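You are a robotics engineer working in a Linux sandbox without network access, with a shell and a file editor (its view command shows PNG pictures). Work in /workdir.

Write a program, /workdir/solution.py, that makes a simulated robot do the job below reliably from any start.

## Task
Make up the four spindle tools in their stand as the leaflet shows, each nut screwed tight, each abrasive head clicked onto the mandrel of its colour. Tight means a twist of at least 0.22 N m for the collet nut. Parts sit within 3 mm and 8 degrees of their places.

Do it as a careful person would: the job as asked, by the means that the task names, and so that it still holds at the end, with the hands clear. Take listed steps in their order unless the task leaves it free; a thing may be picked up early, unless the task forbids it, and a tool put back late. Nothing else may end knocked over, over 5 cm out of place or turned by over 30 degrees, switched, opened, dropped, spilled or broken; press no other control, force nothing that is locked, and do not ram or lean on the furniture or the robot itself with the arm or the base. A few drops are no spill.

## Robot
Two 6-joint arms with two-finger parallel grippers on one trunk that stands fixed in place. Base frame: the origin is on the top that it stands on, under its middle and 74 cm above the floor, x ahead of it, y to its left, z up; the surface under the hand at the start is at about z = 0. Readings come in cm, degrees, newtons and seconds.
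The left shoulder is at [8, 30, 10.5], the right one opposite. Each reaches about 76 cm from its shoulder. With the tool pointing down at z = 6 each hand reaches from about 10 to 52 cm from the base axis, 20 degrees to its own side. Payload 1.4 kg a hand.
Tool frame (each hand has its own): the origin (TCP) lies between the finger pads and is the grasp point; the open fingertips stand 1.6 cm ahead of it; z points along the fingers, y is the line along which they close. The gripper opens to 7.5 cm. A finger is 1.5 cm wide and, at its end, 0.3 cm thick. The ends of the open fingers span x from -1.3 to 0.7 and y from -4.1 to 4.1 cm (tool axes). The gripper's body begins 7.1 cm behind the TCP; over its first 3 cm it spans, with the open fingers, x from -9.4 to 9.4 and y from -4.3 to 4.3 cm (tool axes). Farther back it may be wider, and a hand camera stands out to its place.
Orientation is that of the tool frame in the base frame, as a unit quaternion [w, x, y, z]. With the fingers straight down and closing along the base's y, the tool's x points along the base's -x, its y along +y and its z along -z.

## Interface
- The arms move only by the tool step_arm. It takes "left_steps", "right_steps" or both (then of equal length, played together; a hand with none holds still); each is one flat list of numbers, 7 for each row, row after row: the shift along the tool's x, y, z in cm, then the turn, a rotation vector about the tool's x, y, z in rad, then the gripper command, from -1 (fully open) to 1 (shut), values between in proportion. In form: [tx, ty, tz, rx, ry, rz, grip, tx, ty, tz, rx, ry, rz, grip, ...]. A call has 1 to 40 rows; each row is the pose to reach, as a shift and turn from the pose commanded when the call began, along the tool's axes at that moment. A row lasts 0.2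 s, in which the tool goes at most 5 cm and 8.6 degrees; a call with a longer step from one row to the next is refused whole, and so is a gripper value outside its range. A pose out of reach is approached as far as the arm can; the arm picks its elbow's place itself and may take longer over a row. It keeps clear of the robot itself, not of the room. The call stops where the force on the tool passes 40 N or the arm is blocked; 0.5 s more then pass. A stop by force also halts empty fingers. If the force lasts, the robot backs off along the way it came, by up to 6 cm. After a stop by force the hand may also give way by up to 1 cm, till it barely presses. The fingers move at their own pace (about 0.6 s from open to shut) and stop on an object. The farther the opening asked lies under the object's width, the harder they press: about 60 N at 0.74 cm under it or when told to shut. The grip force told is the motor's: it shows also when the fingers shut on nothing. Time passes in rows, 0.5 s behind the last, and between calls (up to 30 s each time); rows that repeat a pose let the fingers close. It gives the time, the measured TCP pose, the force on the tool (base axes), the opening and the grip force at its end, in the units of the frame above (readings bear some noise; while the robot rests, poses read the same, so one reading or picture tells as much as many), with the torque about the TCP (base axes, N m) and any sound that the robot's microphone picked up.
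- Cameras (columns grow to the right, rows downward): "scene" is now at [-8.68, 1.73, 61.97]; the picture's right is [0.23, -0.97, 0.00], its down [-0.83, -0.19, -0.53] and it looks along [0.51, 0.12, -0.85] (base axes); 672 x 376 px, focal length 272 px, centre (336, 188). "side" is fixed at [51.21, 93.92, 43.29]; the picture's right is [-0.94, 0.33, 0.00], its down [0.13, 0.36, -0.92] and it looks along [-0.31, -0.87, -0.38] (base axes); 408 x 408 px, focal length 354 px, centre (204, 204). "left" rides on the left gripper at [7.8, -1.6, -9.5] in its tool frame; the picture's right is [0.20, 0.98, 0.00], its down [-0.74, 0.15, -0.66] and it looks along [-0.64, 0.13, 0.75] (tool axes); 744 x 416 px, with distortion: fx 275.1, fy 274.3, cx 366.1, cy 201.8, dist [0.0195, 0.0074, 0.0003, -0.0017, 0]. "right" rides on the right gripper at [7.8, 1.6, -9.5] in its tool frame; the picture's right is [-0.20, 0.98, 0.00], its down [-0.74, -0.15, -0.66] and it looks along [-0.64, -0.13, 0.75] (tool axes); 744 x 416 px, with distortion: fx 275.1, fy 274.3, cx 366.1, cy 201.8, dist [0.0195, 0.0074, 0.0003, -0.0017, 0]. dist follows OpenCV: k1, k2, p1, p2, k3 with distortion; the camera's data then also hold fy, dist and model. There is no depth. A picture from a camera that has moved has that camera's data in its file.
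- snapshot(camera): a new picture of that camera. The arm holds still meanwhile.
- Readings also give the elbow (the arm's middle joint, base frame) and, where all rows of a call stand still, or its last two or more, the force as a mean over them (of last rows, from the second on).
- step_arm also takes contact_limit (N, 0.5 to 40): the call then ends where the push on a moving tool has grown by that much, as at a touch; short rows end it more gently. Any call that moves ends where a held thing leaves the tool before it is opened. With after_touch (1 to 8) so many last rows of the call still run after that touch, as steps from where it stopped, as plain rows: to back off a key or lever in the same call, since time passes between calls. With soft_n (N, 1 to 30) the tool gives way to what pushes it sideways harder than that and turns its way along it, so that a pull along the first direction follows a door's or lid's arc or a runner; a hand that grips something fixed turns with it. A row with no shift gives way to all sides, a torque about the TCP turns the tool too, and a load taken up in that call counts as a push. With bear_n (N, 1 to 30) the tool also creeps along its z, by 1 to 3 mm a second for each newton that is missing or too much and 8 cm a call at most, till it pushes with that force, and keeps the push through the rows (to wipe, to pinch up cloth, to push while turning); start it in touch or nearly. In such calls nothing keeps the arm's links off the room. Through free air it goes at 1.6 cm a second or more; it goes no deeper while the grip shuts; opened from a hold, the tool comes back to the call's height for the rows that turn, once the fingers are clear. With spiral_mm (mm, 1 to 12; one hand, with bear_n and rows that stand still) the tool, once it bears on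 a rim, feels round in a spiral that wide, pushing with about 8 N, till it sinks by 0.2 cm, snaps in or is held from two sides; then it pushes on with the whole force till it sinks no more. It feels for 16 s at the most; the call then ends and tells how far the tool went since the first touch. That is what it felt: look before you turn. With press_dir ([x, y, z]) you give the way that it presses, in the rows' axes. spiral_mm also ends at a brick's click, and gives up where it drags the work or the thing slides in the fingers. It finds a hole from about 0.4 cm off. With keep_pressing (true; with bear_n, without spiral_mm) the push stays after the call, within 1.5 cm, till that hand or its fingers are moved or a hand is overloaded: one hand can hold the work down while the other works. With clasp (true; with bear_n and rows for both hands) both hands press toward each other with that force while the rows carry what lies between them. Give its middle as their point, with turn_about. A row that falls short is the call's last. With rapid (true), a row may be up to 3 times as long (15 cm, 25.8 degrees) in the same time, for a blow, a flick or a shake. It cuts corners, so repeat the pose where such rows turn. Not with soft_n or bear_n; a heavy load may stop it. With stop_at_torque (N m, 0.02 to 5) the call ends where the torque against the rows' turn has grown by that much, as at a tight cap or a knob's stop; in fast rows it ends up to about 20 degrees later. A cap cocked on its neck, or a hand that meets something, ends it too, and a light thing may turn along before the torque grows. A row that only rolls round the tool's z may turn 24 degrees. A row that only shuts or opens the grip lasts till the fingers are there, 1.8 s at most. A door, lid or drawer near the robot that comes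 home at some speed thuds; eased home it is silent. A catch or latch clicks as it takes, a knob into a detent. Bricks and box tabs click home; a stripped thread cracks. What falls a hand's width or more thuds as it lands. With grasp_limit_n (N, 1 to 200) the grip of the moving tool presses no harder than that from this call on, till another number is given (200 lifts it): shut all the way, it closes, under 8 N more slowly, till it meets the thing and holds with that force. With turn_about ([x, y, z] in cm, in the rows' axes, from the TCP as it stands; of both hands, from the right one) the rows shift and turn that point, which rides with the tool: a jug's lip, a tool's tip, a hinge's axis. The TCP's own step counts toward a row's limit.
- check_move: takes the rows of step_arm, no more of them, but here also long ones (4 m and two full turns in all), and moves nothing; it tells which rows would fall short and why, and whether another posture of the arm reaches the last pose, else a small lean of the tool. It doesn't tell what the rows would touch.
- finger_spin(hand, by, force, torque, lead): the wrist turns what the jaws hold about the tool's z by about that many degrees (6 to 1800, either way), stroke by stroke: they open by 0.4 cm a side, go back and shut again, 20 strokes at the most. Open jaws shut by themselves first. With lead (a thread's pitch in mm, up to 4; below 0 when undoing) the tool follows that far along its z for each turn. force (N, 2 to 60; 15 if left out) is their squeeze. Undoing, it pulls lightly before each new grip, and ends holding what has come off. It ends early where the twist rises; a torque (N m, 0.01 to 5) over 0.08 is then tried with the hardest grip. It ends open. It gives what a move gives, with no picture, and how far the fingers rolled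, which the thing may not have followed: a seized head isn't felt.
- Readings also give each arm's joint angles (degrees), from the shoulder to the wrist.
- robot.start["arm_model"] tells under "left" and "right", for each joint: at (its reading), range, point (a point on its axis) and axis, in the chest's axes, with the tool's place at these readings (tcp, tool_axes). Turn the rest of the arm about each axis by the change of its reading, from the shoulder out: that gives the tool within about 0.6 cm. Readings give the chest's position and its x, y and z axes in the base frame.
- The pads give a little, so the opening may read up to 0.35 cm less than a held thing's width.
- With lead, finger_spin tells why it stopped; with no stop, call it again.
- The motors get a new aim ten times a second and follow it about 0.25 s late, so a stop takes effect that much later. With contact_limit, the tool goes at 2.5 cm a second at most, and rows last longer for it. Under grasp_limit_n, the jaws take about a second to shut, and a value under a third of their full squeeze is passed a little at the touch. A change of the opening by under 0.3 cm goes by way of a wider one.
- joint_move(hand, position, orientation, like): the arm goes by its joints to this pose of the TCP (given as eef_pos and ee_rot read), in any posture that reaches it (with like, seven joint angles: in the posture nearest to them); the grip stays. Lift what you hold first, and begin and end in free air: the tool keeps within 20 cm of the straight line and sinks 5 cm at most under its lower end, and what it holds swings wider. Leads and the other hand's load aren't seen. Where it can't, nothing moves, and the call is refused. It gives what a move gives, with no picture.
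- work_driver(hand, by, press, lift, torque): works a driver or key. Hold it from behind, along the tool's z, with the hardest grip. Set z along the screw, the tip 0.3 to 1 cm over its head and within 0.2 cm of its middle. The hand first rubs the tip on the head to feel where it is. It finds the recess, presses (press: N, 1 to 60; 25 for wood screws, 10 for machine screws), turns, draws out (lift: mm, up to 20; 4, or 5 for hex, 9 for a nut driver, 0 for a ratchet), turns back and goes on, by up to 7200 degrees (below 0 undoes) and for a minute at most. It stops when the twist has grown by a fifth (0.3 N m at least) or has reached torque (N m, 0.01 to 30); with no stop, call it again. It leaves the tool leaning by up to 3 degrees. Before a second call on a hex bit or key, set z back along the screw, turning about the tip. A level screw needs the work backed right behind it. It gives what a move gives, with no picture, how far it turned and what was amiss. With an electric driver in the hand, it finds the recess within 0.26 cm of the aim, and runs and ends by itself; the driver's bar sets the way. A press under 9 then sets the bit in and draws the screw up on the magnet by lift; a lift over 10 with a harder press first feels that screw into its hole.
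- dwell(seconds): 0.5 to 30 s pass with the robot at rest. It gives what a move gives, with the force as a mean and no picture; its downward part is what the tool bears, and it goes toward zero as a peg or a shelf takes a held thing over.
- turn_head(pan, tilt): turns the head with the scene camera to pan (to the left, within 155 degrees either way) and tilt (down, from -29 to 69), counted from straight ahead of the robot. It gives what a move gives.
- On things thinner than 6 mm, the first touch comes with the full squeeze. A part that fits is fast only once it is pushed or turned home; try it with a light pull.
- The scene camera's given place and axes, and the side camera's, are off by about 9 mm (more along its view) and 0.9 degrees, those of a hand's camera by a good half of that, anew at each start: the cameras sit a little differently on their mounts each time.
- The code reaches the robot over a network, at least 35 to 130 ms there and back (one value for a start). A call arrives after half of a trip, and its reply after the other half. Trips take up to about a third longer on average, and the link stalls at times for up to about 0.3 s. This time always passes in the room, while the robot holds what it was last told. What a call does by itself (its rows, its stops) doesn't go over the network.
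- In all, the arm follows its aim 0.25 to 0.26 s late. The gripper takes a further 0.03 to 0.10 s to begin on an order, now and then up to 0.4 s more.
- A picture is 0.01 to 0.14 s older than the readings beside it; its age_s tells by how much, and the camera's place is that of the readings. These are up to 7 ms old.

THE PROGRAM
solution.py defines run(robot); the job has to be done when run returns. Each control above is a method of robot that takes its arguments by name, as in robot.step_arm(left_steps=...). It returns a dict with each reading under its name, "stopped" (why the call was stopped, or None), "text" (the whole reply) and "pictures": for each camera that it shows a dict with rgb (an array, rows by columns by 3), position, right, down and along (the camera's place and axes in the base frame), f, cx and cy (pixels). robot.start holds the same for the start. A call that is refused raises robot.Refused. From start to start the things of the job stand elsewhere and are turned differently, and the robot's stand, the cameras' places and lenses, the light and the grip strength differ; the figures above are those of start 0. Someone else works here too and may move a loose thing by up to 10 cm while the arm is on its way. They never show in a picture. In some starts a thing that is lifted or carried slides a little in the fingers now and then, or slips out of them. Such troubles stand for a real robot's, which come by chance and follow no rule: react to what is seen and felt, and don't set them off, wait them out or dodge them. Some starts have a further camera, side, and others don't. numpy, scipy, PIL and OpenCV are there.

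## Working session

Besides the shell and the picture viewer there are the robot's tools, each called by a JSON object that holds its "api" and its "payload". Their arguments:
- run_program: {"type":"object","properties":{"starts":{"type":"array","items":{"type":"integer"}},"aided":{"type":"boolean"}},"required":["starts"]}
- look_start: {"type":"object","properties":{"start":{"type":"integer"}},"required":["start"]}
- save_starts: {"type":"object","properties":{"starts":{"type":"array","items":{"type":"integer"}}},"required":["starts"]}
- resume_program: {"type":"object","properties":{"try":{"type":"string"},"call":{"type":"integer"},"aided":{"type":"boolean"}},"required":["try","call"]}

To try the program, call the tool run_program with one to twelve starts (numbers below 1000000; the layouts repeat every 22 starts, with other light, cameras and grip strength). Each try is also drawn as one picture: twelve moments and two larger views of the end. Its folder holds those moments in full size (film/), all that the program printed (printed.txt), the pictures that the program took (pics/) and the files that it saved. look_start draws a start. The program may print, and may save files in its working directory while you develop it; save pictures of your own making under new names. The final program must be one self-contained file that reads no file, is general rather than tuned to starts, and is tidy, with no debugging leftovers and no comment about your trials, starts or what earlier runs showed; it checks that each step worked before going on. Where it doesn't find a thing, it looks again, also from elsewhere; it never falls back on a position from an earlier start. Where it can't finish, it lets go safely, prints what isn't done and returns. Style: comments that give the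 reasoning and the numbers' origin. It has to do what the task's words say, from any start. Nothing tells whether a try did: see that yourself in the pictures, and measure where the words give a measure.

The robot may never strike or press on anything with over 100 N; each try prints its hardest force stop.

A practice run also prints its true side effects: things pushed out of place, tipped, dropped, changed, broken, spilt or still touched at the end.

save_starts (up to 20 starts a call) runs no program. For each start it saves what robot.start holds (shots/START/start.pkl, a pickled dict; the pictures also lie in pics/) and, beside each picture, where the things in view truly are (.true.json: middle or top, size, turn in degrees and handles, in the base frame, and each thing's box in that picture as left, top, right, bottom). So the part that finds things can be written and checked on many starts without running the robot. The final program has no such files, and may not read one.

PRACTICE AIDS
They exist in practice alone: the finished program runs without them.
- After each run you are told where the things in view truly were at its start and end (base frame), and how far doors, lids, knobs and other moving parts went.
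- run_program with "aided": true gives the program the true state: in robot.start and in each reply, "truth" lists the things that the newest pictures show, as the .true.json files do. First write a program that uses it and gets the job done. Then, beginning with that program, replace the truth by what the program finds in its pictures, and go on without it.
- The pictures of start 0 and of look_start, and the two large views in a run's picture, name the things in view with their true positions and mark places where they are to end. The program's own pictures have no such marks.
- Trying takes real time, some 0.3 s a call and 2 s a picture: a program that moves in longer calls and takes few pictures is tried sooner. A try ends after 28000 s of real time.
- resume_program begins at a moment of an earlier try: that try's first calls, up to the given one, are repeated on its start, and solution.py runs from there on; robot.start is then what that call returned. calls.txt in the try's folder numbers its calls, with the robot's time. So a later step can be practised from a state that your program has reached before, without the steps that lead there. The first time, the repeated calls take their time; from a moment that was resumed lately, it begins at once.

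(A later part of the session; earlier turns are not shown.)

```bash
cd /workdir; ls; wc -l src/*; cat build.sh go.sh
```

```text
at.py
build.sh
cal1.py
cal2.py
chk.py
crop.py
data.py
dbg.py
dev.py
eng.py
exp
fing.py
go.sh
hard.py
hard2.py
ins.py
kfit.py
kin.py
leaf.py
leaf2.py
leaf3.py
lg.sh
lib.py
meas.py
mk.sh
mod.py
mont.py
ortho.py
pics
rep.py
replay.py
resurvey.py
rob.py
runs
self1.py
self2.py
self3.py
self4.py
self5.py
sfm.py
sfm2.py
shots
sim.py
slips.py
solution.py
src
start0
stiff.py
sub.py
sv2.py
tmp
top.py
tr.sh
up.py
   173 src/a_geometry.py
   243 src/b_models.py
   156 src/c_pictures.py
   291 src/d_world.py
   203 src/e_search.py
   234 src/f_planning.py
   104 src/g_motion.py
   199 src/h_survey.py
   330 src/i_handling.py
   328 src/j_job.py
  2261 total
#!/bin/sh
# build.sh [extra files]: lib.py = all of src; solution.py = lib + extras
cd /workdir; cat src/*.py > lib.py; cat lib.py "$@" > solution.py
#!/bin/sh
# go.sh [run call]: solution.py with tracing; with arguments, set to resume from that checkpoint
cd /workdir; ./build.sh dev.py exp/trace.py
[ -n "$1" ] && echo "RESUME=('$1',$2)" >> solution.py
python -c "import ast;ast.parse(open('solution.py').read())"
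```

```bash
cd /workdir; cat src/a_geometry.py src/b_models.py
```

```text
import copy
import itertools
from types import SimpleNamespace

import cv2
import numpy as np
from scipy.spatial import ConvexHull
from scipy.spatial.transform import Rotation

# ---------------------------------------------------------------------------------------------
# Geometry. Lengths are in cm, angles in rad, poses are 4 x 4 matrices (or stacks of them).
# ---------------------------------------------------------------------------------------------

DEG = np.pi / 180
X, Y, Z = 0, 1, 2
UP = np.array([0., 0., 1.])


def norm(v):
    return np.linalg.norm(v, axis=-1)


def unit(v):
    return v / (norm(v)[..., None] + 1e-12)


def shift(v):
    v = np.asarray(v, float)
    pose = np.tile(np.eye(4), v.shape[:-1] + (1, 1))
    pose[..., :3, 3] = v
    return pose


def turn(axis, angle):
    angle = np.asarray(angle, float)
    pose = np.tile(np.eye(4), angle.shape + (1, 1))
    i, j = (axis + 1) % 3, (axis + 2) % 3
    pose[..., i, i] = pose[..., j, j] = np.cos(angle)
    pose[..., j, i] = np.sin(angle)
    pose[..., i, j] = -np.sin(angle)
    return pose


def as_pose(step):
    """The pose for a shift and a rotation vector, six numbers."""
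    step = np.asarray(step, float)
    pose = shift(step[..., :3])
    pose[..., :3, :3] = Rotation.from_rotvec(step[..., 3:]).as_matrix()
    return pose


def as_step(pose):
    return np.concatenate([place(pose), Rotation.from_matrix(pose[..., :3, :3]).as_rotvec()], -1)


def place(pose):
    return pose[..., :3, 3]


def axis_of(pose, axis=Z):
    return pose[..., :3, axis]


def inverse(pose):
    return np.linalg.inv(pose)


def carry(pose, points):
    return points @ np.swapaxes(pose[..., :3, :3], -1, -2) + place(pose)[..., None, :]


def nudged(pose, step):
    """The pose shifted, and turned about its own origin, along the axes that it is given in."""
    out = as_pose(step) @ shift(-place(pose)) @ pose
    out[..., :3, 3] += place(pose)
    return out


def laid_on(pose, other):
    """The pose brought to the other's origin and z axis by the least turn."""
    across = np.cross(axis_of(pose), axis_of(other))
    angle = np.arctan2(norm(across), axis_of(pose) @ axis_of(other))
    return nudged(pose, np.r_[place(other) - place(pose), unit(across) * angle])


def tilt_of(pose):
    return np.arccos(np.clip(pose[..., Z, Z], -1, 1))


def heading_of(pose):
    return np.arctan2(pose[..., Y, X], pose[..., X, X])


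def twists(origin, axes=np.eye(3)):
    """How unit shifts along, and turns about, three axes at an origin move space (6 x 6)."""
    return np.block([[axes, np.cross(origin, axes.T).T], [np.zeros((3, 3)), axes]])


def grid(*ranges):
    return [a.ravel() for a in np.meshgrid(*ranges, indexing='ij')]


# ---------------------------------------------------------------------------------------------
# The arm. Link lengths and joint ranges are those of robot.start["arm_model"], with the zeros
# and signs of the joints chosen so that one chain serves both arms.
# ---------------------------------------------------------------------------------------------

BASES = {'left': (6., 30., 0.), 'right': (6., -30., 0.)}
UPPER_ARM, FOREARM, FOREARM_RISE, WRIST = 26.4, 24.5, 6., 7.4
LINKS = shift([(0, 0, 0), (2, 0, 10.5), (0, 0, UPPER_ARM), (FOREARM, 0, FOREARM_RISE),
               (0, 0, -WRIST), (0, 0, 0)])
JOINT_AXES = (Z, Y, Y, Y, X, Z)
JOINT_LOW = np.array([-148, -88, -88, -178, -88, -118]) * DEG
JOINT_HIGH = np.array([148, 118, 85, -2, 88, 118]) * DEG
DOWN = turn(Y, np.pi)                       # a tool that points straight down
WRIST_TO_TOOL = DOWN @ shift((4.4, 0, 16.63))


def chain(joints):
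    """The frames of the six joints and of the tool, from the arm's own base."""
    frames, frame = [], np.eye(4)
    for k, axis in enumerate(JOINT_AXES):
        frame = frame @ LINKS[k] @ turn(axis, joints[..., k])
        frames.append(frame)
    return np.stack(frames + [frame @ WRIST_TO_TOOL], -3)


def solve_chain(tool):
    """The joints for a tool pose, elbow up; NaN where the wrist is out of reach."""
    wrist = tool @ inverse(WRIST_TO_TOOL)
    x, y, z = np.moveaxis(place(wrist), -1, 0)
    swing = np.arctan2(y, x)
    m = turn(Z, -swing) @ wrist
    pitch = np.arctan2(m[..., X, Z], m[..., Z, Z])
    out = np.hypot(x, y) - LINKS[1, X, 3] + WRIST * np.sin(pitch)
    up = z - LINKS[1, Z, 3] + WRIST * np.cos(pitch)
    span = np.hypot(out, up)
    cosine = (span**2 + UPPER_ARM**2 - FOREARM**2 - FOREARM_RISE**2) / (2 * span * UPPER_ARM)
    shoulder = np.arctan2(out, up) - np.arccos(np.where(abs(cosine) < 1, cosine, np.nan))
    fore = np.arctan2(out - UPPER_ARM * np.sin(shoulder), up - UPPER_ARM * np.cos(shoulder))
    fore = (fore - np.arctan2(FOREARM, FOREARM_RISE) + np.pi) % (2 * np.pi) - np.pi
    return np.stack([swing, shoulder, fore - shoulder, pitch - fore,
                     -np.arcsin(np.clip(m[..., Y, Z], -1, 1)),
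                     np.arctan2(m[..., Y, X], m[..., Y, Y])], -1)


def joint_room(joints):
    """How far the tightest joint is from its stop; negative out of reach."""
    return np.nan_to_num(np.minimum(joints - JOINT_LOW, JOINT_HIGH - joints).min(-1), nan=-1)


def joint_twists(frames):
    """How a unit turn of each joint moves space, one joint a row."""
    axes = np.stack([axis_of(frames[..., k, :, :], a) for k, a in enumerate(JOINT_AXES)], -2)
    return np.concatenate([np.cross(place(frames)[..., :6, :], axes), axes], -1)


def tip_moves(frames):
    """How a unit turn of each joint shifts the TCP: 3 x 6."""
    moves = joint_twists(frames)
    return (moves[:, :3] + np.cross(moves[:, 3:], place(frames[6]))).T


def gravity_torque(frames):
    """The torque on each joint in kg m, from rough masses at the elbow, wrist and hand."""
    moves, torque = joint_twists(frames), 0
    for k, mass, centre in ((2, 1., (0, 0, 0)), (3, 1.2, (0, 0, 0)), (6, 1., (-3.5, 0, -11))):
        point = carry(frames[..., k, :, :], np.array([centre], float))
        rise = (moves[..., :3] + np.cross(moves[..., 3:], point))[..., Z]
        torque = torque + mass * rise * (np.arange(6) < k) / 100
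    return torque


# ---------------------------------------------------------------------------------------------
# Colours. A pixel is divided by the table's colour in the same picture, which takes out the
# light and the camera's cast. Its three features are log brightness, red - green and
# blue - green, the last two compressed so that near-greys stay apart.
# ---------------------------------------------------------------------------------------------

# Mean and spread of the three features, measured on pictures of each material.
COLOURS = {
    'table':  ((0.00, 0.00, 0.00), (0.22, 0.25, 0.30)),
    'blue':   ((-0.70, -2.10, 2.70), (0.30, 0.30, 0.25)),
    'hole':   ((-2.00, -2.00, 2.50), (0.60, 0.80, 0.70)),
    'grey':   ((-0.15, -0.90, 1.90), (0.25, 0.35, 0.25)),
    'rail':   ((-0.95, -0.50, 1.80), (0.25, 0.45, 0.35)),
    'white':  ((0.15, -0.50, 1.30), (0.30, 0.40, 0.45)),
    'paper':  ((0.15, -0.25, 1.15), (0.28, 0.30, 0.35)),
    'wall':   ((0.00, -0.80, 1.65), (0.28, 0.35, 0.35)),
    'red':    ((-0.55, 3.70, 0.00), (0.40, 0.35, 1.00)),
    'azure':  ((-0.45, -2.20, 3.10), (0.45, 0.50, 0.35)),
    'yellow': ((-0.45, 2.30, -3.50), (0.35, 0.40, 0.30)),
    'shade':  ((-0.50, 0.00, 0.00), (0.40, 0.45, 0.60)),
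    'steel':  ((-0.40, -0.40, 1.30), (0.40, 0.55, 0.70)),
    'black':  ((-1.20, -0.20, 1.40), (0.40, 0.60, 0.75)),
    'brass':  ((-0.60, 2.30, -3.00), (0.35, 0.35, 0.35)),
    'brown':  ((-0.95, 2.90, -1.10), (0.45, 0.30, 0.60)),
    'felt':   ((0.00, 0.00, 0.00), (0.22, 0.25, 0.30)),     # just the table's colour
    'maroon': ((-0.50, 2.70, 1.80), (0.25, 0.25, 0.35)),
    'bore':   ((-1.00, -0.70, 1.80), (0.70, 0.55, 0.50)),
    'finger': ((-1.00, -0.20, 1.30), (0.45, 0.55, 0.70)),
    'robot':  ((0.00, 0.00, 0.00), (9.00, 9.00, 9.00)),     # anything; never used as evidence
    'room':   ((0.00, 0.00, 0.00), (9.00, 9.00, 9.00)),     # anything beyond the table's edges
}
MATERIAL = SimpleNamespace(**{name: k for k, name in enumerate(COLOURS)})
BINS = 36                                                   # 36 ** 3 cells fit in 16 bits
FEATURE_LOW, FEATURE_HIGH = np.array([-3., -4.3, -4.3]), np.array([1., 4.3, 4.3])


def colour_features(relative):
    light = relative.mean(-1, keepdims=True) + .05
    tint = (relative[..., [0, 2]] - relative[..., [1]]) / light
    return np.concatenate([np.log(light / 1.05), np.arcsinh(tint / .05)], -1)


def colour_cells(relative):
    scaled = (colour_features(relative) - FEATURE_LOW) / (FEATURE_HIGH - FEATURE_LOW)
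    cell = np.clip(scaled * BINS, 0, BINS - 1).astype(np.uint16)
    return (cell[..., 0] * BINS + cell[..., 1]) * BINS + cell[..., 2]


def colour_odds():
    """For each material and colour cell, the log odds against a colour drawn at random."""
    cells = np.stack(grid(*[(np.arange(BINS) + .5) / BINS] * 3), -1)
    features = FEATURE_LOW + cells * (FEATURE_HIGH - FEATURE_LOW)
    odds = np.array([(1 + (((features - mean) / spread) ** 2).sum(1) / 8) ** -5.5
                     for mean, spread in COLOURS.values()])     # Student's t: glints and blur
    return np.log(1 + odds / odds.mean(1, keepdims=True)).astype(np.float32)


ODDS = colour_odds()
ODDS[MATERIAL.room] = 2.5                   # half a good match: the room may look like a part


# ---------------------------------------------------------------------------------------------
# Shapes, each a union of convex solids. All sizes were measured by fitting these very models
# to close pictures; they are good to about half a millimetre.
# ---------------------------------------------------------------------------------------------

class Solid:
    def __init__(self, points, material):
        self.points, self.material = np.array(points, float), getattr(MATERIAL, material)
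        hull = ConvexHull(self.points)
        _, first, face = np.unique(hull.equations.round(4) + 0., axis=0,
                                   return_index=True, return_inverse=True)
        face = face.ravel()
        self.planes = hull.equations[first]
        self.ball = ball_round(self.points)
        mine, corner = np.nonzero(face[:, None] < face[hull.neighbors])
        ends = hull.simplices[mine[:, None], (corner[:, None] + [1, 2]) % 3]
        self.edges = self.points[ends]
        self.flanks = self.planes[np.c_[face[mine], face[hull.neighbors[mine, corner]]], :3]


class Shape:
    def __init__(self, *solids):
        self.solids = solids
        self.points = np.vstack([s.points for s in solids])
        self.edges = np.vstack([s.edges for s in solids])
        self.flanks = np.vstack([s.flanks for s in solids])
        self.sharp = (self.flanks[:, 0] * self.flanks[:, 1]).sum(1) < np.cos(28 * DEG)
        self.ball = ball_round(self.points)
        self.height, self.radius = self.points[:, Z].max(), norm(self.points[:, :2]).max()
        self.probes = None


def ball_round(points):
    centre = (points.min(0) + points.max(0)) / 2
    return centre, norm(points - centre).max()


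def box(xs, ys, zs, material):
    return Solid(list(itertools.product(xs, ys, zs)), material)


def lathe(profile, material, x=0., y=0., sides=24):
    """A turned solid from (radius, height) pairs; the polygon has the circle's mean radius."""
    angles = np.arange(sides) * 2 * np.pi / sides
    ring = (1 + (np.pi / sides) ** 2 / 3) * np.c_[np.cos(angles), np.sin(angles)]
    return Solid([(x + r * c, y + r * s, z) for r, z in profile for c, s in ring], material)


def spot(radius, z, material, x=0., y=0.):
    """The mouth of a hole, drawn as a thin disc."""
    return lathe([(radius, z - .01), (radius, z + .005)], material, x, y)


STAND_TOP = 6.
STATIONS = (10.8, 3.6, -3.6, -10.8)         # the holes along the stand, from left to right
LABEL_COLOURS = ('white', 'red', 'azure', 'yellow')
RACK_SLOTS, RACK_FLOOR = (6.75, 2.25, -2.25, -6.75), .4
FLANGE_LOW, FLANGE_HIGH, CHUCK_TOP = 4.65, 6.17, 9.6


def stand_shape(labels):
    depth = (-3.18, 3.18)
    solids = [box(depth, (-15, 15), (5.5, STAND_TOP), 'grey'),
              box((-3.18, -2.9), (-15, 15), (2.15, STAND_TOP), 'grey')]
    for side in (-1, 1):
        rail = ((1.98, STAND_TOP), (1.98, 6.4), (2.2, 6.7), (3., 6.7), (3., STAND_TOP))
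        solids += [Solid([(side * x, y, z) for x, z in rail for y in (-14.5, 14.5)], 'rail'),
                   box(depth, (side * 14.23, side * 15), (0, STAND_TOP), 'grey'),
                   box(depth, (side * 14.23, side * 17.2), (0, .4), 'grey')]
        solids += [lathe([(.52, .4), (.52, .75)], 'rail', x, side * 16.2, 8) for x in (-2, 2)]
    for y, colour in zip(STATIONS, labels):
        solids += [spot(1.6, STAND_TOP, 'shade', 0, y),
                   box((-3.19, -3.17), (y - 3.25, y + 3.25), (2.94, 5.1), colour)]
    return Shape(*solids)


def strip_shape(half_width, half_length, pegs):
    return Shape(box((-half_width, half_width), (-half_length, half_length), (0, .78), 'blue'),
                 *[lathe([(.27, .78), (.27, 1.47)], 'steel', 0, y, 8) for y in pegs])


def chuck_shape():
    """The flange is a disc of radius 2.3 with flats 1.9 from the axis, facing along x."""
    arc = np.linspace(-1, 1, 9) * np.arcsin(1.9 / 2.3)
    flange = [(2.3 * np.sin(a), side * 2.3 * np.cos(a), z)
              for side in (-1, 1) for a in arc for z in (FLANGE_LOW, FLANGE_HIGH)]
    return Shape(lathe([(.84, 0), (1.55, FLANGE_LOW)], 'steel'), Solid(flange, 'black'),
                 lathe([(1.6, FLANGE_HIGH), (1.6, CHUCK_TOP)], 'steel'),
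                 spot(1.3, CHUCK_TOP, 'bore'))


def mandrel_shape(colour):
    return Shape(lathe([(.49, 0), (.49, 7.2)], colour),
                 lathe([(.36, 7.2), (.36, 8), (.25, 8.22), (.1, 8.3)], 'steel', sides=12))


def finger_shape(side):
    """A finger in the tool's axes, its pad in the plane y = 0."""
    def section(z, front, back, inner, outer, back_outer):
        return [(front, side * inner, z), (front, side * outer, z),
                (back, side * inner, z), (back, side * back_outer, z)]
    knuckle = section(-.64, .55, -2.51, .02, .65, .33)
    tip = section(1.66, .56, -.44, 0, .31, .31) + section(1.39, .5, -.82, 0, .31, .31)
    root = section(-5.26, .56, -7.02, .43, 2.53, 2.53) + section(-6, .56, -7.5, .43, 2.5, 2.5)
    heel = section(-3.2, -4.8, -5.2, .4, 1.6, 1.6) + section(-5, -5, -9.7, .3, 2.5, 2.6)
    return Shape(Solid(tip + knuckle, 'finger'), Solid(knuckle + root, 'finger'),
                 Solid(heel + section(-6, -5, -9.7, .3, 2.5, 2.6), 'robot'))


SHAPES = {
    'stand': stand_shape(LABEL_COLOURS),
    'leaflet': Shape(Solid([(x + thick, y, z) for x, z in ((-.3, 0), (14.85, 26.3))     # A3, leaning 30 degrees
                            for y in (-21, 21) for thick in (0, .15)], 'paper')),
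    'block': Shape(box((-6.5, 6.5), (-6.5, 6.5), (0, 5.17), 'blue'),
                   *[spot(1.65, 5.17, 'hole', x, y) for x in (-3.6, 3.6) for y in (-3.6, 3.6)]),
    'rack': Shape(box((-1.8, 1.8), (-9, 9), (0, 2.96), 'blue')),
    'long strip': strip_shape(2, 10.5, (-7.8, 0, 7.8)),
    'short strip': strip_shape(1.8, 9, RACK_SLOTS),
    'chuck': chuck_shape(),
    'collet': Shape(lathe([(.91, 0), (1.19, 1.2), (1.19, 3.1), (1.05, 3.3)], 'brass'),
                    spot(.6, 3.3, 'bore')),
    'nut': Shape(lathe([(2.11, 0), (2.11, 1.81), (1.8, 2.3)], 'black'), spot(.58, 2.3, 'bore')),
    'router bit': Shape(lathe([(.49, 0), (.49, 8.9), (.4, 9)], 'steel')),
    'red mandrel': mandrel_shape('red'),
    'blue mandrel': mandrel_shape('azure'),
    'yellow mandrel': mandrel_shape('yellow'),
    'flap wheel': Shape(lathe([(1, 0), (1, 1.48)], 'red'),
                        lathe([(2.18, 1.48), (2.18, 3.75)], 'brown'), spot(.88, 3.8, 'red')),
    'felt bob': Shape(lathe([(1.05, 0), (1.05, 1.38)], 'azure'),
                      lathe([(1.6, 1.38), (1.6, 3.5), (1.15, 4.4), (.5, 5)], 'felt')),
    'disc pad': Shape(lathe([(1, 0), (1, 1.7)], 'yellow'),
                      lathe([(1, 1.7), (2.5, 2.34), (2.5, 2.5)], 'yellow'),
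                      lathe([(2.5, 2.5), (2.5, 3)], 'maroon')),
}
LANDMARKS = ('stand', 'block', 'rack', 'long strip', 'short strip')
SHANKS = {'white': 'router bit', 'red': 'red mandrel', 'azure': 'blue mandrel', 'yellow': 'yellow mandrel'}
HEADS = {'red': 'flap wheel', 'azure': 'felt bob', 'yellow': 'disc pad'}
ROUND = ('collet', 'nut', *SHANKS.values(), *HEADS.values())
FINGERS = {side: finger_shape(side) for side in (-1, 1)}

# The rest of the robot, roughly and a little large: it only hides things. One shape a frame.
LIMBS = {
    0: Shape(lathe([(5, 0), (5, 14)], 'robot', 1, 0, 8)),
    1: Shape(box((-3.6, 3.6), (-4.2, 4.2), (-4, 30), 'robot')),
    2: Shape(box((-3.5, 28), (-4.2, 4.2), (-3, 9.5), 'robot')),
    3: Shape(box((-4, 4), (-4.5, 4.5), (-11, 4), 'robot'), box((3, 9.8), (-4, 4), (-10.6, -2.8), 'robot')),
    6: Shape(box((-9.8, 1.1), (-6.5, 6.5), (-9, -5.4), 'robot'),
             box((-9.6, -.8), (-3.6, 3.6), (-18, -9), 'robot')),
}
STALK = Shape(box((-2, 10), (-3.2, 3.2), (-13, -9), 'robot'))
FOOTINGS = Shape(Solid([(x + dx, dy, z) for x, z in ((0, 0), (-12, 50))       # the head's mast
                        for dx in (-2.5, 2.5) for dy in (-2.3, 2.3)], 'robot'),
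                 lathe([(5.8, 0), (5.8, 4), (3.5, 10)], 'robot', sides=12),
                 *[box((x - 4.2, x + 4.2), (y - 10.2, y + 10.2), (0, .6), 'robot')
                   for x, y, _ in BASES.values()])

# The robot will not move a hand into these parts of itself, margins included. Their sizes were
# mapped with check_move: mast and base plates in the base frame, the rest in an arm's frames.
KEEP_OUT = Shape(Solid([(x + dx, dy, z) for x, z in ((0, 0), (-12, 50))
                        for dx in (-3.7, 3.7) for dy in (-1.7, 1.7)], 'robot'),
                 lathe([(5.8, 0), (5.8, 5.2)], 'robot', sides=12), lathe([(3.6, 0), (3.6, 10)], 'robot', sides=12),
                 *[box((x - 4.3, x + 4.3), (y - 11.2, y + 11.2), (0, 6.1), 'robot') for x, y, _ in BASES.values()])
OWN_LIMBS = {0: Shape(box((-5, 5.7), (-3.6, 3.6), (6, 13.8), 'robot')),
             1: Shape(box((-4, 4.5), (-2.1, 2.1), (-3.7, 28), 'robot'))}


class Body:
    """A shape at a pose: in the base frame, or in the tool frame of the arm that holds it."""

    def __init__(self, kind, pose, shape=None, holder=None):
        self.kind, self.pose, self.holder = kind, pose, holder
        self.shape = shape or SHAPES[kind]

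    def nudge(self, step):
        moved = nudged(self.pose, step)
        # Pictures say nothing of how a round part is turned about its axis.
        self.pose = laid_on(self.pose, moved) if self.kind in ROUND else moved

    def middle(self, pose=None):
        return carry(self.pose if pose is None else pose, self.shape.ball[0][None])[0]
```

```bash
cd /workdir; cat src/c_pictures.py src/d_world.py
```

```text
# ---------------------------------------------------------------------------------------------
# Pictures, and what the models would look like in them.
# ---------------------------------------------------------------------------------------------

class Rays:
    """Rays from one eye, with the first surface that each meets: the table, or a body."""

    def __init__(self, eye, directions, scene=(), table=True):
        self.eye, self.directions = eye, directions
        sinking = (directions[:, Z] < -1e-3) & table
        self.depth = np.where(sinking, -eye[Z] / np.minimum(directions[:, Z], -1e-3), 1e3)
        self.material = np.full(len(directions), MATERIAL.table)
        self.index = np.full(len(directions), -1)
        self.normal = np.tile(UP, (len(directions), 1))
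        for index, (body, pose) in enumerate(scene):
            self.add(body.shape, pose, index)

    def add(self, shape, pose, index=0):
        def passing(eye, directions, centre, radius):
            offset = centre - eye
            along = directions @ offset
            return np.flatnonzero((offset @ offset - along**2 < radius**2) & (along > -radius))

        axes = pose[:3, :3]
        near = passing(self.eye, self.directions, place(pose) + axes @ shape.ball[0], shape.ball[1])
        if not len(near):
            return
        eye, directions = (self.eye - place(pose)) @ axes, self.directions[near] @ axes
        for solid in shape.solids:
            close = passing(eye, directions, *solid.ball)
            if not len(close):
                continue
            rate = directions[close] @ solid.planes[:, :3].T + 1e-12
            depth = -(solid.planes[:, :3] @ eye + solid.planes[:, 3]) / rate
            entries = np.where(rate < 0, depth, -1e9)
            entry, leave = entries.max(1), np.where(rate >= 0, depth, 1e9).min(1)
            hit = (0 < entry) & (entry < leave) & (entry < self.depth[near[close]])
            rays = near[close[hit]]
            self.depth[rays], self.material[rays], self.index[rays] = entry[hit], solid.material, index
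            self.normal[rays] = solid.planes[entries[hit].argmax(1), :3] @ axes.T

    def points(self):
        return self.eye + self.directions * self.depth[:, None]


class View:
    """One picture, with the arms' readings at the time. World.stage gives it its pose."""

    def __init__(self, camera, picture, postures):
        self.camera, self.postures = camera, postures
        self.rgb = np.ascontiguousarray(picture['rgb'], np.uint8)
        self.size = np.array(self.rgb.shape[1::-1])
        self.focal = np.array([picture['f'], picture.get('fy', picture['f'])])
        self.centre = np.array([picture['cx'], picture['cy']])
        self.lens = np.array(picture.get('dist', np.zeros(5)), float)
        self.told = shift(picture['position'])
        axes = np.transpose([picture[name] for name in ('right', 'down', 'along')])
        self.told[:3, :3] = Rotation.from_matrix(axes).as_matrix()
        self.pose, self.frames, self.cells, self.fitted = self.told, None, None, False

    def project(self, points):
        """Pixels of points; those behind the camera land far outside the picture."""
        local = (points - place(self.pose)) @ self.pose[:3, :3]
        depth = np.maximum(local[..., Z], .3)
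        x, y = np.clip(local[..., X] / depth, -3, 3), np.clip(local[..., Y] / depth, -3, 3)
        k1, k2, p1, p2 = self.lens[:4]
        square = x * x + y * y
        gain = 1 + square * (k1 + k2 * square) + 2 * (p1 * y + p2 * x)
        pixels = np.stack([x * gain + p2 * square, y * gain + p1 * square], -1)
        return np.where(local[..., Z:] > .3, pixels * self.focal + self.centre, -3000)

    def directions(self, pixels):
        matrix = np.vstack([np.c_[np.diag(self.focal), self.centre], UP])
        flat = cv2.undistortPoints(pixels.astype(float).reshape(-1, 1, 2), matrix, self.lens)[:, 0]
        return unit(np.c_[flat, np.ones(len(flat))] @ self.pose[:3, :3].T)

    def cast(self, pixels, scene):
        return Rays(place(self.pose), self.directions(pixels), scene)

    def lattice(self, stride):
        rows, columns = grid(*[np.arange(stride // 2, n, stride) for n in self.size[::-1]])
        return np.c_[columns, rows]

    def shows(self, pixels, margin=2):
        return ((pixels > margin) & (pixels < self.size - 1 - margin)).all(-1)

    def cells_at(self, pixels):
        pixels = np.clip(pixels + .5, 0, self.size - 1).astype(np.int32)
        return self.cells[pixels[..., 1], pixels[..., 0]]

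    def flow(self, points):
        """How the pixels of points move with a twist of space: n x 2 x 6."""
        moved = self.project(points[:, None] + .01 * np.eye(3)) - self.project(points)[:, None]
        by_shift = np.swapaxes(moved, 1, 2) / .01
        return np.concatenate([by_shift, np.cross(points[:, None], by_shift)], -1)

    def outline(self, scene, wanted, spacing):
        """Evenly spaced points on the visible edges of some bodies, with what lies each side."""
        eye, found = place(self.pose), []
        for index in wanted:
            body, pose = scene[index]
            local_eye = (eye - place(pose)) @ pose[:3, :3]
            facing = np.einsum('efk,ek->ef', body.shape.flanks, local_eye - body.shape.edges[:, 0]) > 0
            edges = body.shape.edges[facing.any(1) & (body.shape.sharp | ~facing.all(1))]
            # Long edges are cut into pieces of 2 cm, since near pieces look longer than far ones.
            pieces = np.ceil(norm(edges[:, 1] - edges[:, 0]) / 2).astype(int)
            edge = np.repeat(np.arange(len(edges)), pieces)
            run = (edges[edge, 1] - edges[edge, 0]) / pieces[edge, None]
            start = edges[edge, 0] + run * (np.arange(len(edge)) - np.searchsorted(edge, edge))[:, None]
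            sight = start + run / 2 - local_eye
            count = norm(np.cross(run, sight)) / np.maximum(norm(sight), 4)**2 * self.focal[0] / spacing
            marks = np.arange(.5, count.sum())
            k = np.searchsorted(count.cumsum(), marks)
            points = start[k] + run[k] * ((count.cumsum()[k] - marks) / count[k])[:, None]
            found.append((np.full(len(k), index), points, carry(pose, points),
                          carry(pose, points + .01 * unit(run[k]))))
        index, local, points, ahead = map(np.concatenate, zip(*found))
        pixels = self.project(points)
        keep = np.flatnonzero(self.shows(pixels, 5))
        if not len(keep):
            return None
        normals = unit(self.project(ahead[keep]) - pixels[keep])[:, ::-1] * (1, -1)
        beside = self.directions(np.vstack([pixels[keep] - 1.5 * normals, pixels[keep] + 1.5 * normals]))
        rays = Rays(eye, np.vstack([unit(points[keep] - eye), beside]), scene)
        behind = norm(points[keep] - eye) - rays.depth.reshape(3, -1)
        sides, facets = rays.material.reshape(3, -1)[1:], rays.normal.reshape(3, -1, 3)[1:]
        visible = (behind[0] < .04) & (behind.max(0) < 1.2) & (sides != MATERIAL.robot).all(0)
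        visible &= (sides[0] != sides[1]) | ((facets[0] * facets[1]).sum(1) < .7)
        keep = keep[visible]
        if not len(keep):
            return None
        return SimpleNamespace(index=index[keep], local=local[keep], normals=normals[visible],
                               sides=sides[:, visible])

    def edges_near(self, pixels, outline, doubt):
        """For each outline point, the likeliest edge along its normal: offset and quality."""
        offsets = np.arange(-1, 1.001, 1 / 32) * 16
        offsets = offsets[abs(offsets) <= min(2.5 * doubt.max(), 13) + 3]
        line = pixels[:, None] + offsets[:, None] * outline.normals[:, None]
        along = outline.normals[:, None, ::-1] * (1, -1)
        # Three lines average the grain, and the square root evens it between dark and bright.
        profile = np.mean([cv2.remap(self.rgb, (line + k * along).astype(np.float32), None, cv2.INTER_LINEAR,
                                     borderMode=cv2.BORDER_REPLICATE) for k in (-1, 0, 1)], 0)
        profile = 12 * np.sqrt(profile + 8)
        slope = norm(profile[:, 2:] - profile[:, :-2])
        before, peak, after, offsets = slope[:, 2:-4], slope[:, 3:-3], slope[:, 4:-2], offsets[4:-4]
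        cells = self.cells_at(line)
        fits = np.minimum(ODDS[outline.sides[0, :, None], cells[:, :-8]] / 2, 1)
        fits += np.minimum(ODDS[outline.sides[1, :, None], cells[:, 8:]] / 2, 1)
        quality = np.clip((peak - 3) / 10, 0, 1) * (.2 + .4 * fits) * (peak >= before) * (peak > after)
        best = (quality * np.exp(-.5 * (offsets / doubt[:, None])**2)).argmax(1)
        before, peak, after, quality = [a[np.arange(len(best)), best] for a in (before, peak, after, quality)]
        fine = np.clip(.25 * (after - before) / (2 * peak - before - after + 1e-6), -.25, .25)
        return offsets[best] + fine, quality * (abs(offsets[best]) < 3 * doubt)


# ---------------------------------------------------------------------------------------------
# The world as believed: one Kalman filter over the errors of both arms and all cameras and the
# poses of all bodies. Every picture improves all of them.
# ---------------------------------------------------------------------------------------------

CAMERA_MOUNTS = {                           # the task's figures, as shift and rotation vector
    'left': as_pose([7.77, -1.64, -9.49, -.5992, -.4875, 1.3048]),
    'right': as_pose([7.79, 1.64, -9.48, -.5138, -.6325, 1.6891]),
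}


def spread(xy, z, tilt, yaw):
    return np.array([xy, xy, z, tilt * DEG, tilt * DEG, yaw * DEG])


class Arm:
    """An arm's readings, and the errors that lie between them and its true pose."""

    # Joint zeros; sag per kg m; play that changes as the joints move; base; camera mount.
    ZERO, SAG, PLAY, BASE, MOUNT = (slice(k, k + 6) for k in range(0, 30, 6))
    PLAY_SPREAD = np.array([.08, .08, .08, .13, .13, .13]) * DEG
    SPREAD = np.r_[np.array([.8, .5, .4, 3.5, 2.5, 3.5]) * DEG, np.array([0, .15, .25, 1, 1.5, 0]) * DEG,
                   PLAY_SPREAD, spread(.25, .15, .35, .2), spread(.45, .55, .35, .35)]
    # The zeros turn the hand by degrees, yet the task has the fingertips off by millimetres only:
    # the readings are shifted so that they are right with the hand straight down, 34 cm out.
    ZEROS_SHIFT = -tip_moves(chain(np.array([0, 24.6, -12.3, -12.3, 0, 0]) * DEG))

    def __init__(self, name):
        self.name, self.errors = name, np.zeros(30)
        self.errors[self.ZERO] = np.array([0, .25, -.45, 0, 0, 0]) * DEG    # means of many fits
        self.errors[self.SAG] = np.array([0, -.43, -.8, -5.5, -9, 0]) * DEG
        self.errors[self.BASE] = .25, 0, 0, 0, -.9 * DEG, 0
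        self.joints, self.width, self.load = None, None, None

    def read(self, reply):
        angles, side = reply[self.name + '_joint angles'], 1 if self.name == 'left' else -1
        joints = np.array([-side * angles[0], angles[1], angles[3] - 90, angles[4] - 90,
                           side * (angles[5] - 90), side * angles[6]]) * DEG
        # The angles are rounded to 0.1 degrees, 0.7 mm at the tool; its place is told more finely.
        frames = chain(joints)
        miss = np.array(reply[self.name + '_eef_pos']) - BASES[self.name] - place(frames[6])
        self.joints = joints + np.linalg.lstsq(tip_moves(frames), miss, rcond=None)[0]
        self.width = reply[self.name + '_gripper_width']

    def nudge(self, step):
        self.errors += step

    def base(self):
        return shift(BASES[self.name] + self.ZEROS_SHIFT @ self.errors[self.ZERO]) @ as_pose(self.errors[self.BASE])

    def mount(self):
        return nudged(CAMERA_MOUNTS[self.name], self.errors[self.MOUNT])

    def bend(self, joints):
        errors = self.errors
        return errors[self.ZERO] + errors[self.PLAY] + errors[self.SAG] * gravity_torque(chain(joints))

    def frames(self, joints):
        return self.base() @ chain(joints + self.bend(joints))

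    def tool(self, joints=None):
        """Where the tool truly is at these readings."""
        return self.frames(self.joints if joints is None else joints)[..., 6, :, :]

    def joints_for(self, tool):
        """The readings at which the tool is truly at this pose."""
        joints = solve_chain(inverse(self.base()) @ tool)
        return joints - self.bend(joints)

    def tool_twists(self, frames):
        """How each error moves the tool: 6 x 30."""
        by_joint = joint_twists(frames).T
        return np.hstack([by_joint + np.pad(self.ZEROS_SHIFT, ((0, 3), (0, 0))), by_joint * gravity_torque(frames),
                          by_joint, twists(place(self.base())), np.zeros((6, 6))])


class FixedCamera:
    """How the scene or side camera sits off the pose that it is said to have."""

    SPREAD = spread(.7, 1., .8, .8)

    def __init__(self):
        self.offset = np.eye(4)

    def nudge(self, step):
        self.offset = self.offset @ as_pose(step)


class World:
    def __init__(self):
        self.slots, self.cov, self.bodies = {}, np.zeros((0, 0)), []
        self.arms = {name: Arm(name) for name in BASES}
        self.cameras = {**self.arms, 'scene': FixedCamera(), 'side': FixedCamera()}
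        for camera in self.cameras.values():
            self.doubt(camera, camera.SPREAD)
        self.settled, self.table_colour = {}, {}
        self.random = np.random.default_rng(0)

    def doubt(self, owner, sigmas):
        """Forgets what is known of the owner's errors; they now have these spreads."""
        if owner not in self.slots:
            self.slots[owner] = len(self.cov) + np.arange(len(sigmas))
            self.cov = np.pad(self.cov, (0, len(sigmas)))
        slots = self.slots[owner]
        self.cov[slots] = self.cov[:, slots] = 0
        self.cov[slots, slots] = sigmas**2

    def add(self, body, sigmas):
        self.bodies.append(body)
        self.doubt(body, sigmas)
        return body

    def remove(self, body):
        self.bodies.remove(body)
        keep = np.delete(np.arange(len(self.cov)), self.slots.pop(body))
        self.cov = self.cov[np.ix_(keep, keep)]
        self.slots = {owner: np.searchsorted(keep, slots) for owner, slots in self.slots.items()}

    def frozen(self):
        """A copy to try things out in: its cameras stay where each picture's fit left them."""
        twin = copy.copy(self)
        twin.slots, twin.cov, twin.bodies = {}, np.zeros((0, 0)), list(self.bodies)
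        return twin

    def nudge(self, step):
        for owner, slots in self.slots.items():
            owner.nudge(step[slots])

    def loosen(self, arm, joints):
        """The play that a picture has shown holds nearby, and fades over some 15 degrees."""
        moved = norm(joints - self.settled.get(arm, joints))
        kept, slots = np.exp(-(moved + .02) / .25), self.slots[arm][Arm.PLAY]
        self.settled[arm] = joints
        arm.errors[Arm.PLAY] *= kept
        self.cov[slots] *= kept
        self.cov[:, slots] *= kept
        self.cov[slots, slots] += (1 - kept**2) * Arm.PLAY_SPREAD**2

    def other(self, arm):
        return next(other for other in self.arms.values() if other is not arm)

    def pose_of(self, body):
        return body.holder.tool() @ body.pose if body.holder else body.pose

    def view(self, camera, picture):
        """Wraps a picture, and sorts its pixels by their colour against the table's."""
        view = View(camera, picture, {arm: (arm.joints, arm.width) for arm in self.arms.values()})
        pixels = view.lattice(12)
        rays = view.cast(pixels, self.stage(view))
        x, y, _ = rays.points().T
        smooth = cv2.GaussianBlur(view.rgb.astype(np.float32), (0, 0), .7)
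        bare = smooth[pixels[:, 1], pixels[:, 0]][(rays.index < 0) & (0 < x) & (x < 60) & (abs(y) < 75)]
        # The table is the one warm, pale thing here: blue is 0.75 to 0.97 of red on every camera.
        red, green, blue = bare.T + 1
        bare = bare[(.7 * red < blue) & (blue < .97 * red) & (abs(green / red - .95) < .12) & (red > 60)]
        if len(bare) > 40 or camera not in self.table_colour:
            self.table_colour[camera] = np.median(bare, 0) if len(bare) else np.array([135., 127, 110])
        view.cells = colour_cells(smooth / self.table_colour[camera].astype(np.float32))
        return view

    def stage(self, view):
        """Sets the view's pose as now believed, and lists (body, pose) for all that it may show."""
        frames, camera = view.frames, self.cameras[view.camera]
        if camera in self.slots:
            frames = view.frames = {arm: arm.frames(joints) for arm, (joints, _) in view.postures.items()}
            view.pose = frames[camera][6] @ camera.mount() if camera in frames else view.told @ camera.offset
        scene = [(b, frames[b.holder][6] @ b.pose if b.holder else b.pose) for b in self.bodies]
        scene.append((Body('robot', None, FOOTINGS), np.eye(4)))
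        for arm, (_, width) in view.postures.items():
            tool = frames[arm][6]
            scene += [(Body('robot', None, shape), frames[arm][k]) for k, shape in LIMBS.items()]
            scene += [(Body('finger', None, shape, arm), tool @ shift((0, side * width / 2, 0)))
                      for side, shape in FINGERS.items()]
            if arm is not camera:
                scene.append((Body('robot', None, STALK), tool))
        return scene

    def sway(self, view, body, pose):
        """How each error in the filter moves a body against the view's camera: 6 x n."""
        moves, camera = np.zeros((6, len(self.cov))), self.cameras[view.camera]
        axes = view.frames[body.holder][6, :3, :3] if body.holder else np.eye(3)
        if body in self.slots:
            moves[:, self.slots[body]] = twists(place(pose), axes)
        if camera not in self.slots:
            return moves
        if body.holder:
            moves[:, self.slots[body.holder]] += body.holder.tool_twists(view.frames[body.holder])
        if camera in view.frames:
            own = camera.tool_twists(view.frames[camera])
            own[:, Arm.MOUNT] = twists(place(view.pose), view.frames[camera][6, :3, :3])
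        else:
            own = twists(place(view.pose), view.pose[:3, :3])
        moves[:, self.slots[camera]] -= own
        return moves

    def align(self, view, prior, scene, wanted):
        """A rough step that lays the bodies on their colours, by the cross-entropy method."""
        corners = np.vstack([view.project(carry(scene[k][1], scene[k][0].shape.points)) for k in wanted])
        pixels = view.lattice(1)
        pixels = pixels[((pixels >= corners.min(0)) & (pixels <= corners.max(0))).all(1)]
        pixels = pixels[self.random.permutation(len(pixels))[:12000]]
        if not len(pixels):
            return np.zeros(len(self.cov))
        rays = view.cast(pixels, scene)
        chosen = np.flatnonzero(np.isin(rays.index, wanted))[:500]
        if len(chosen) < 10:
            return np.zeros(len(self.cov))
        pixels, material = pixels[chosen], rays.material[chosen]
        sways = {k: self.sway(view, *scene[k]) for k in wanted}
        values, vectors = np.linalg.eigh(prior)
        root = vectors * np.sqrt(np.maximum(values, 0))
        moves = np.vstack([flow @ sways[k] for flow, k in zip(view.flow(rays.points()[chosen]), rays.index[chosen])])
        # Only the few mixes of errors that move pixels much are worth a search.
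        modes = np.linalg.svd(moves @ root, full_matrices=False)[2][:8]
        root, best = root @ modes.T, np.zeros(len(modes))
        moves, scatter = (moves @ root).T, 1.3 * np.eye(len(modes))
        for count in (2000, 700, 500, 400, 300, 300, 300):
            tries = best + self.random.normal(size=(count, len(best))) @ scatter.T
            cells = view.cells_at(pixels + (tries @ moves).reshape(count, -1, 2))
            score = np.clip(ODDS[material, cells] - ODDS[MATERIAL.table, cells], -4, 4).mean(1)
            elite = tries[np.argsort(.01 * (tries**2).sum(1) - score)[:30]]
            best, scatter = elite.mean(0), np.linalg.cholesky(1.5 * np.cov(elite.T) + 1e-5 * np.eye(len(best)))
        return root @ best

    def fit(self, view, bodies=None, fingers=False, rough=True):
        """Learns from a picture. Returns, for each body in it, how many outline points show and
        the share of them that found their edge; nothing if the fixtures cannot be made to fit.
        Unless the poses are rough, the edges are only sought close by."""
        camera = self.cameras[view.camera]
        if camera in view.postures and camera in self.slots:
            self.loosen(camera, view.postures[camera][0])
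        for widening in (0, 0, .3, 1):
            prior = self.cov.copy()
            if camera in self.slots:
                prior[self.slots[camera], self.slots[camera]] += (widening * camera.SPREAD)**2
            seen, step, cov = self.match(view, prior, self.bodies if bodies is None else bodies, fingers, rough)
            counts, shares = np.transpose([seen[b] for b in seen if b.kind in LANDMARKS] + [(0, 0)])
            unsure = camera in self.slots and prior[self.slots[camera], self.slots[camera]].max() > .15
            if counts @ shares >= (.7 if widening or unsure else .55) * counts.sum() - 30 * (not unsure):
                self.cov, view.fitted = cov, True
                return seen
            self.nudge(-step)
        self.stage(view)
        view.fitted = False
        return {}

    def match(self, view, prior, bodies, fingers, rough):
        """One iterated Kalman update on edges, sought in a narrowing band round the outlines."""
        scene, total, cov, seen = self.stage(view), np.zeros(len(prior)), prior, {}
        wanted = [k for k, (body, _) in enumerate(scene) if body in bodies or
                  (fingers and body.kind == 'finger' and body.holder.name == view.camera)]
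        for stage in range(8):
            if stage in (0, 1, 3, 5):
                outline = view.outline(scene, wanted, 3.)
            if outline is None:
                self.nudge(-total)
                return {}, 0 * total, prior
            groups = {k: outline.index == k for k in np.unique(outline.index)}
            sways = {k: self.sway(view, *scene[k]) for k in groups}
            points, doubt = np.zeros_like(outline.local), np.zeros(len(outline.local))
            for k, own in groups.items():
                points[own] = carry(scene[k][1], outline.local[own])
            slopes = np.einsum('ni,nij->nj', outline.normals, view.flow(points))
            for k, own in groups.items():
                doubt[own] = abs((slopes[own] @ (sways[k] @ cov @ sways[k].T) * slopes[own]).sum(1))**.5
            if stage == 0:
                # Edges can be told apart only within a few pixels; colours reach farther.
                lost = [k for k, own in groups.items() if rough and np.percentile(doubt[own], 80) > 3]
                step = self.align(view, prior, scene, lost) if lost else total
                band = min(doubt.max(), 3)
            else:
                # In pixels: the grain, and a quarter of a millimetre for the models' errors.
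                noise = np.hypot(.45, .025 * view.focal[0] / norm(points - place(view.pose)))
                doubt = np.hypot(band if stage < 4 else np.minimum(doubt, band), 1.6 * noise)
                offset, quality = view.edges_near(view.project(points), outline, doubt)
                # Neighbours on an edge share their error: about six count as one.
                weight = quality / (1 + (offset / doubt)**2)**2 / noise**2 / 6
                firm, pull, seen, band = np.zeros_like(cov), np.zeros_like(total), {}, .7 * band
                for k, own in groups.items():
                    share = np.mean((quality[own] > .25) & (abs(offset[own]) < 1.5 * doubt[own]))
                    seen[scene[k][0]] = own.sum(), share
                    weighted = slopes[own].T * weight[own] * min(1, (share / .4)**4)
                    firm += sways[k].T @ (weighted @ slopes[own]) @ sways[k]
                    pull += sways[k].T @ (weighted @ offset[own])
                cov = np.linalg.solve(np.eye(len(cov)) + prior @ firm, prior)
                step = cov @ (pull + firm @ total) - total
            self.nudge(step)
            total, scene = total + step, self.stage(view)
        return seen, total, (cov + cov.T) / 2
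```

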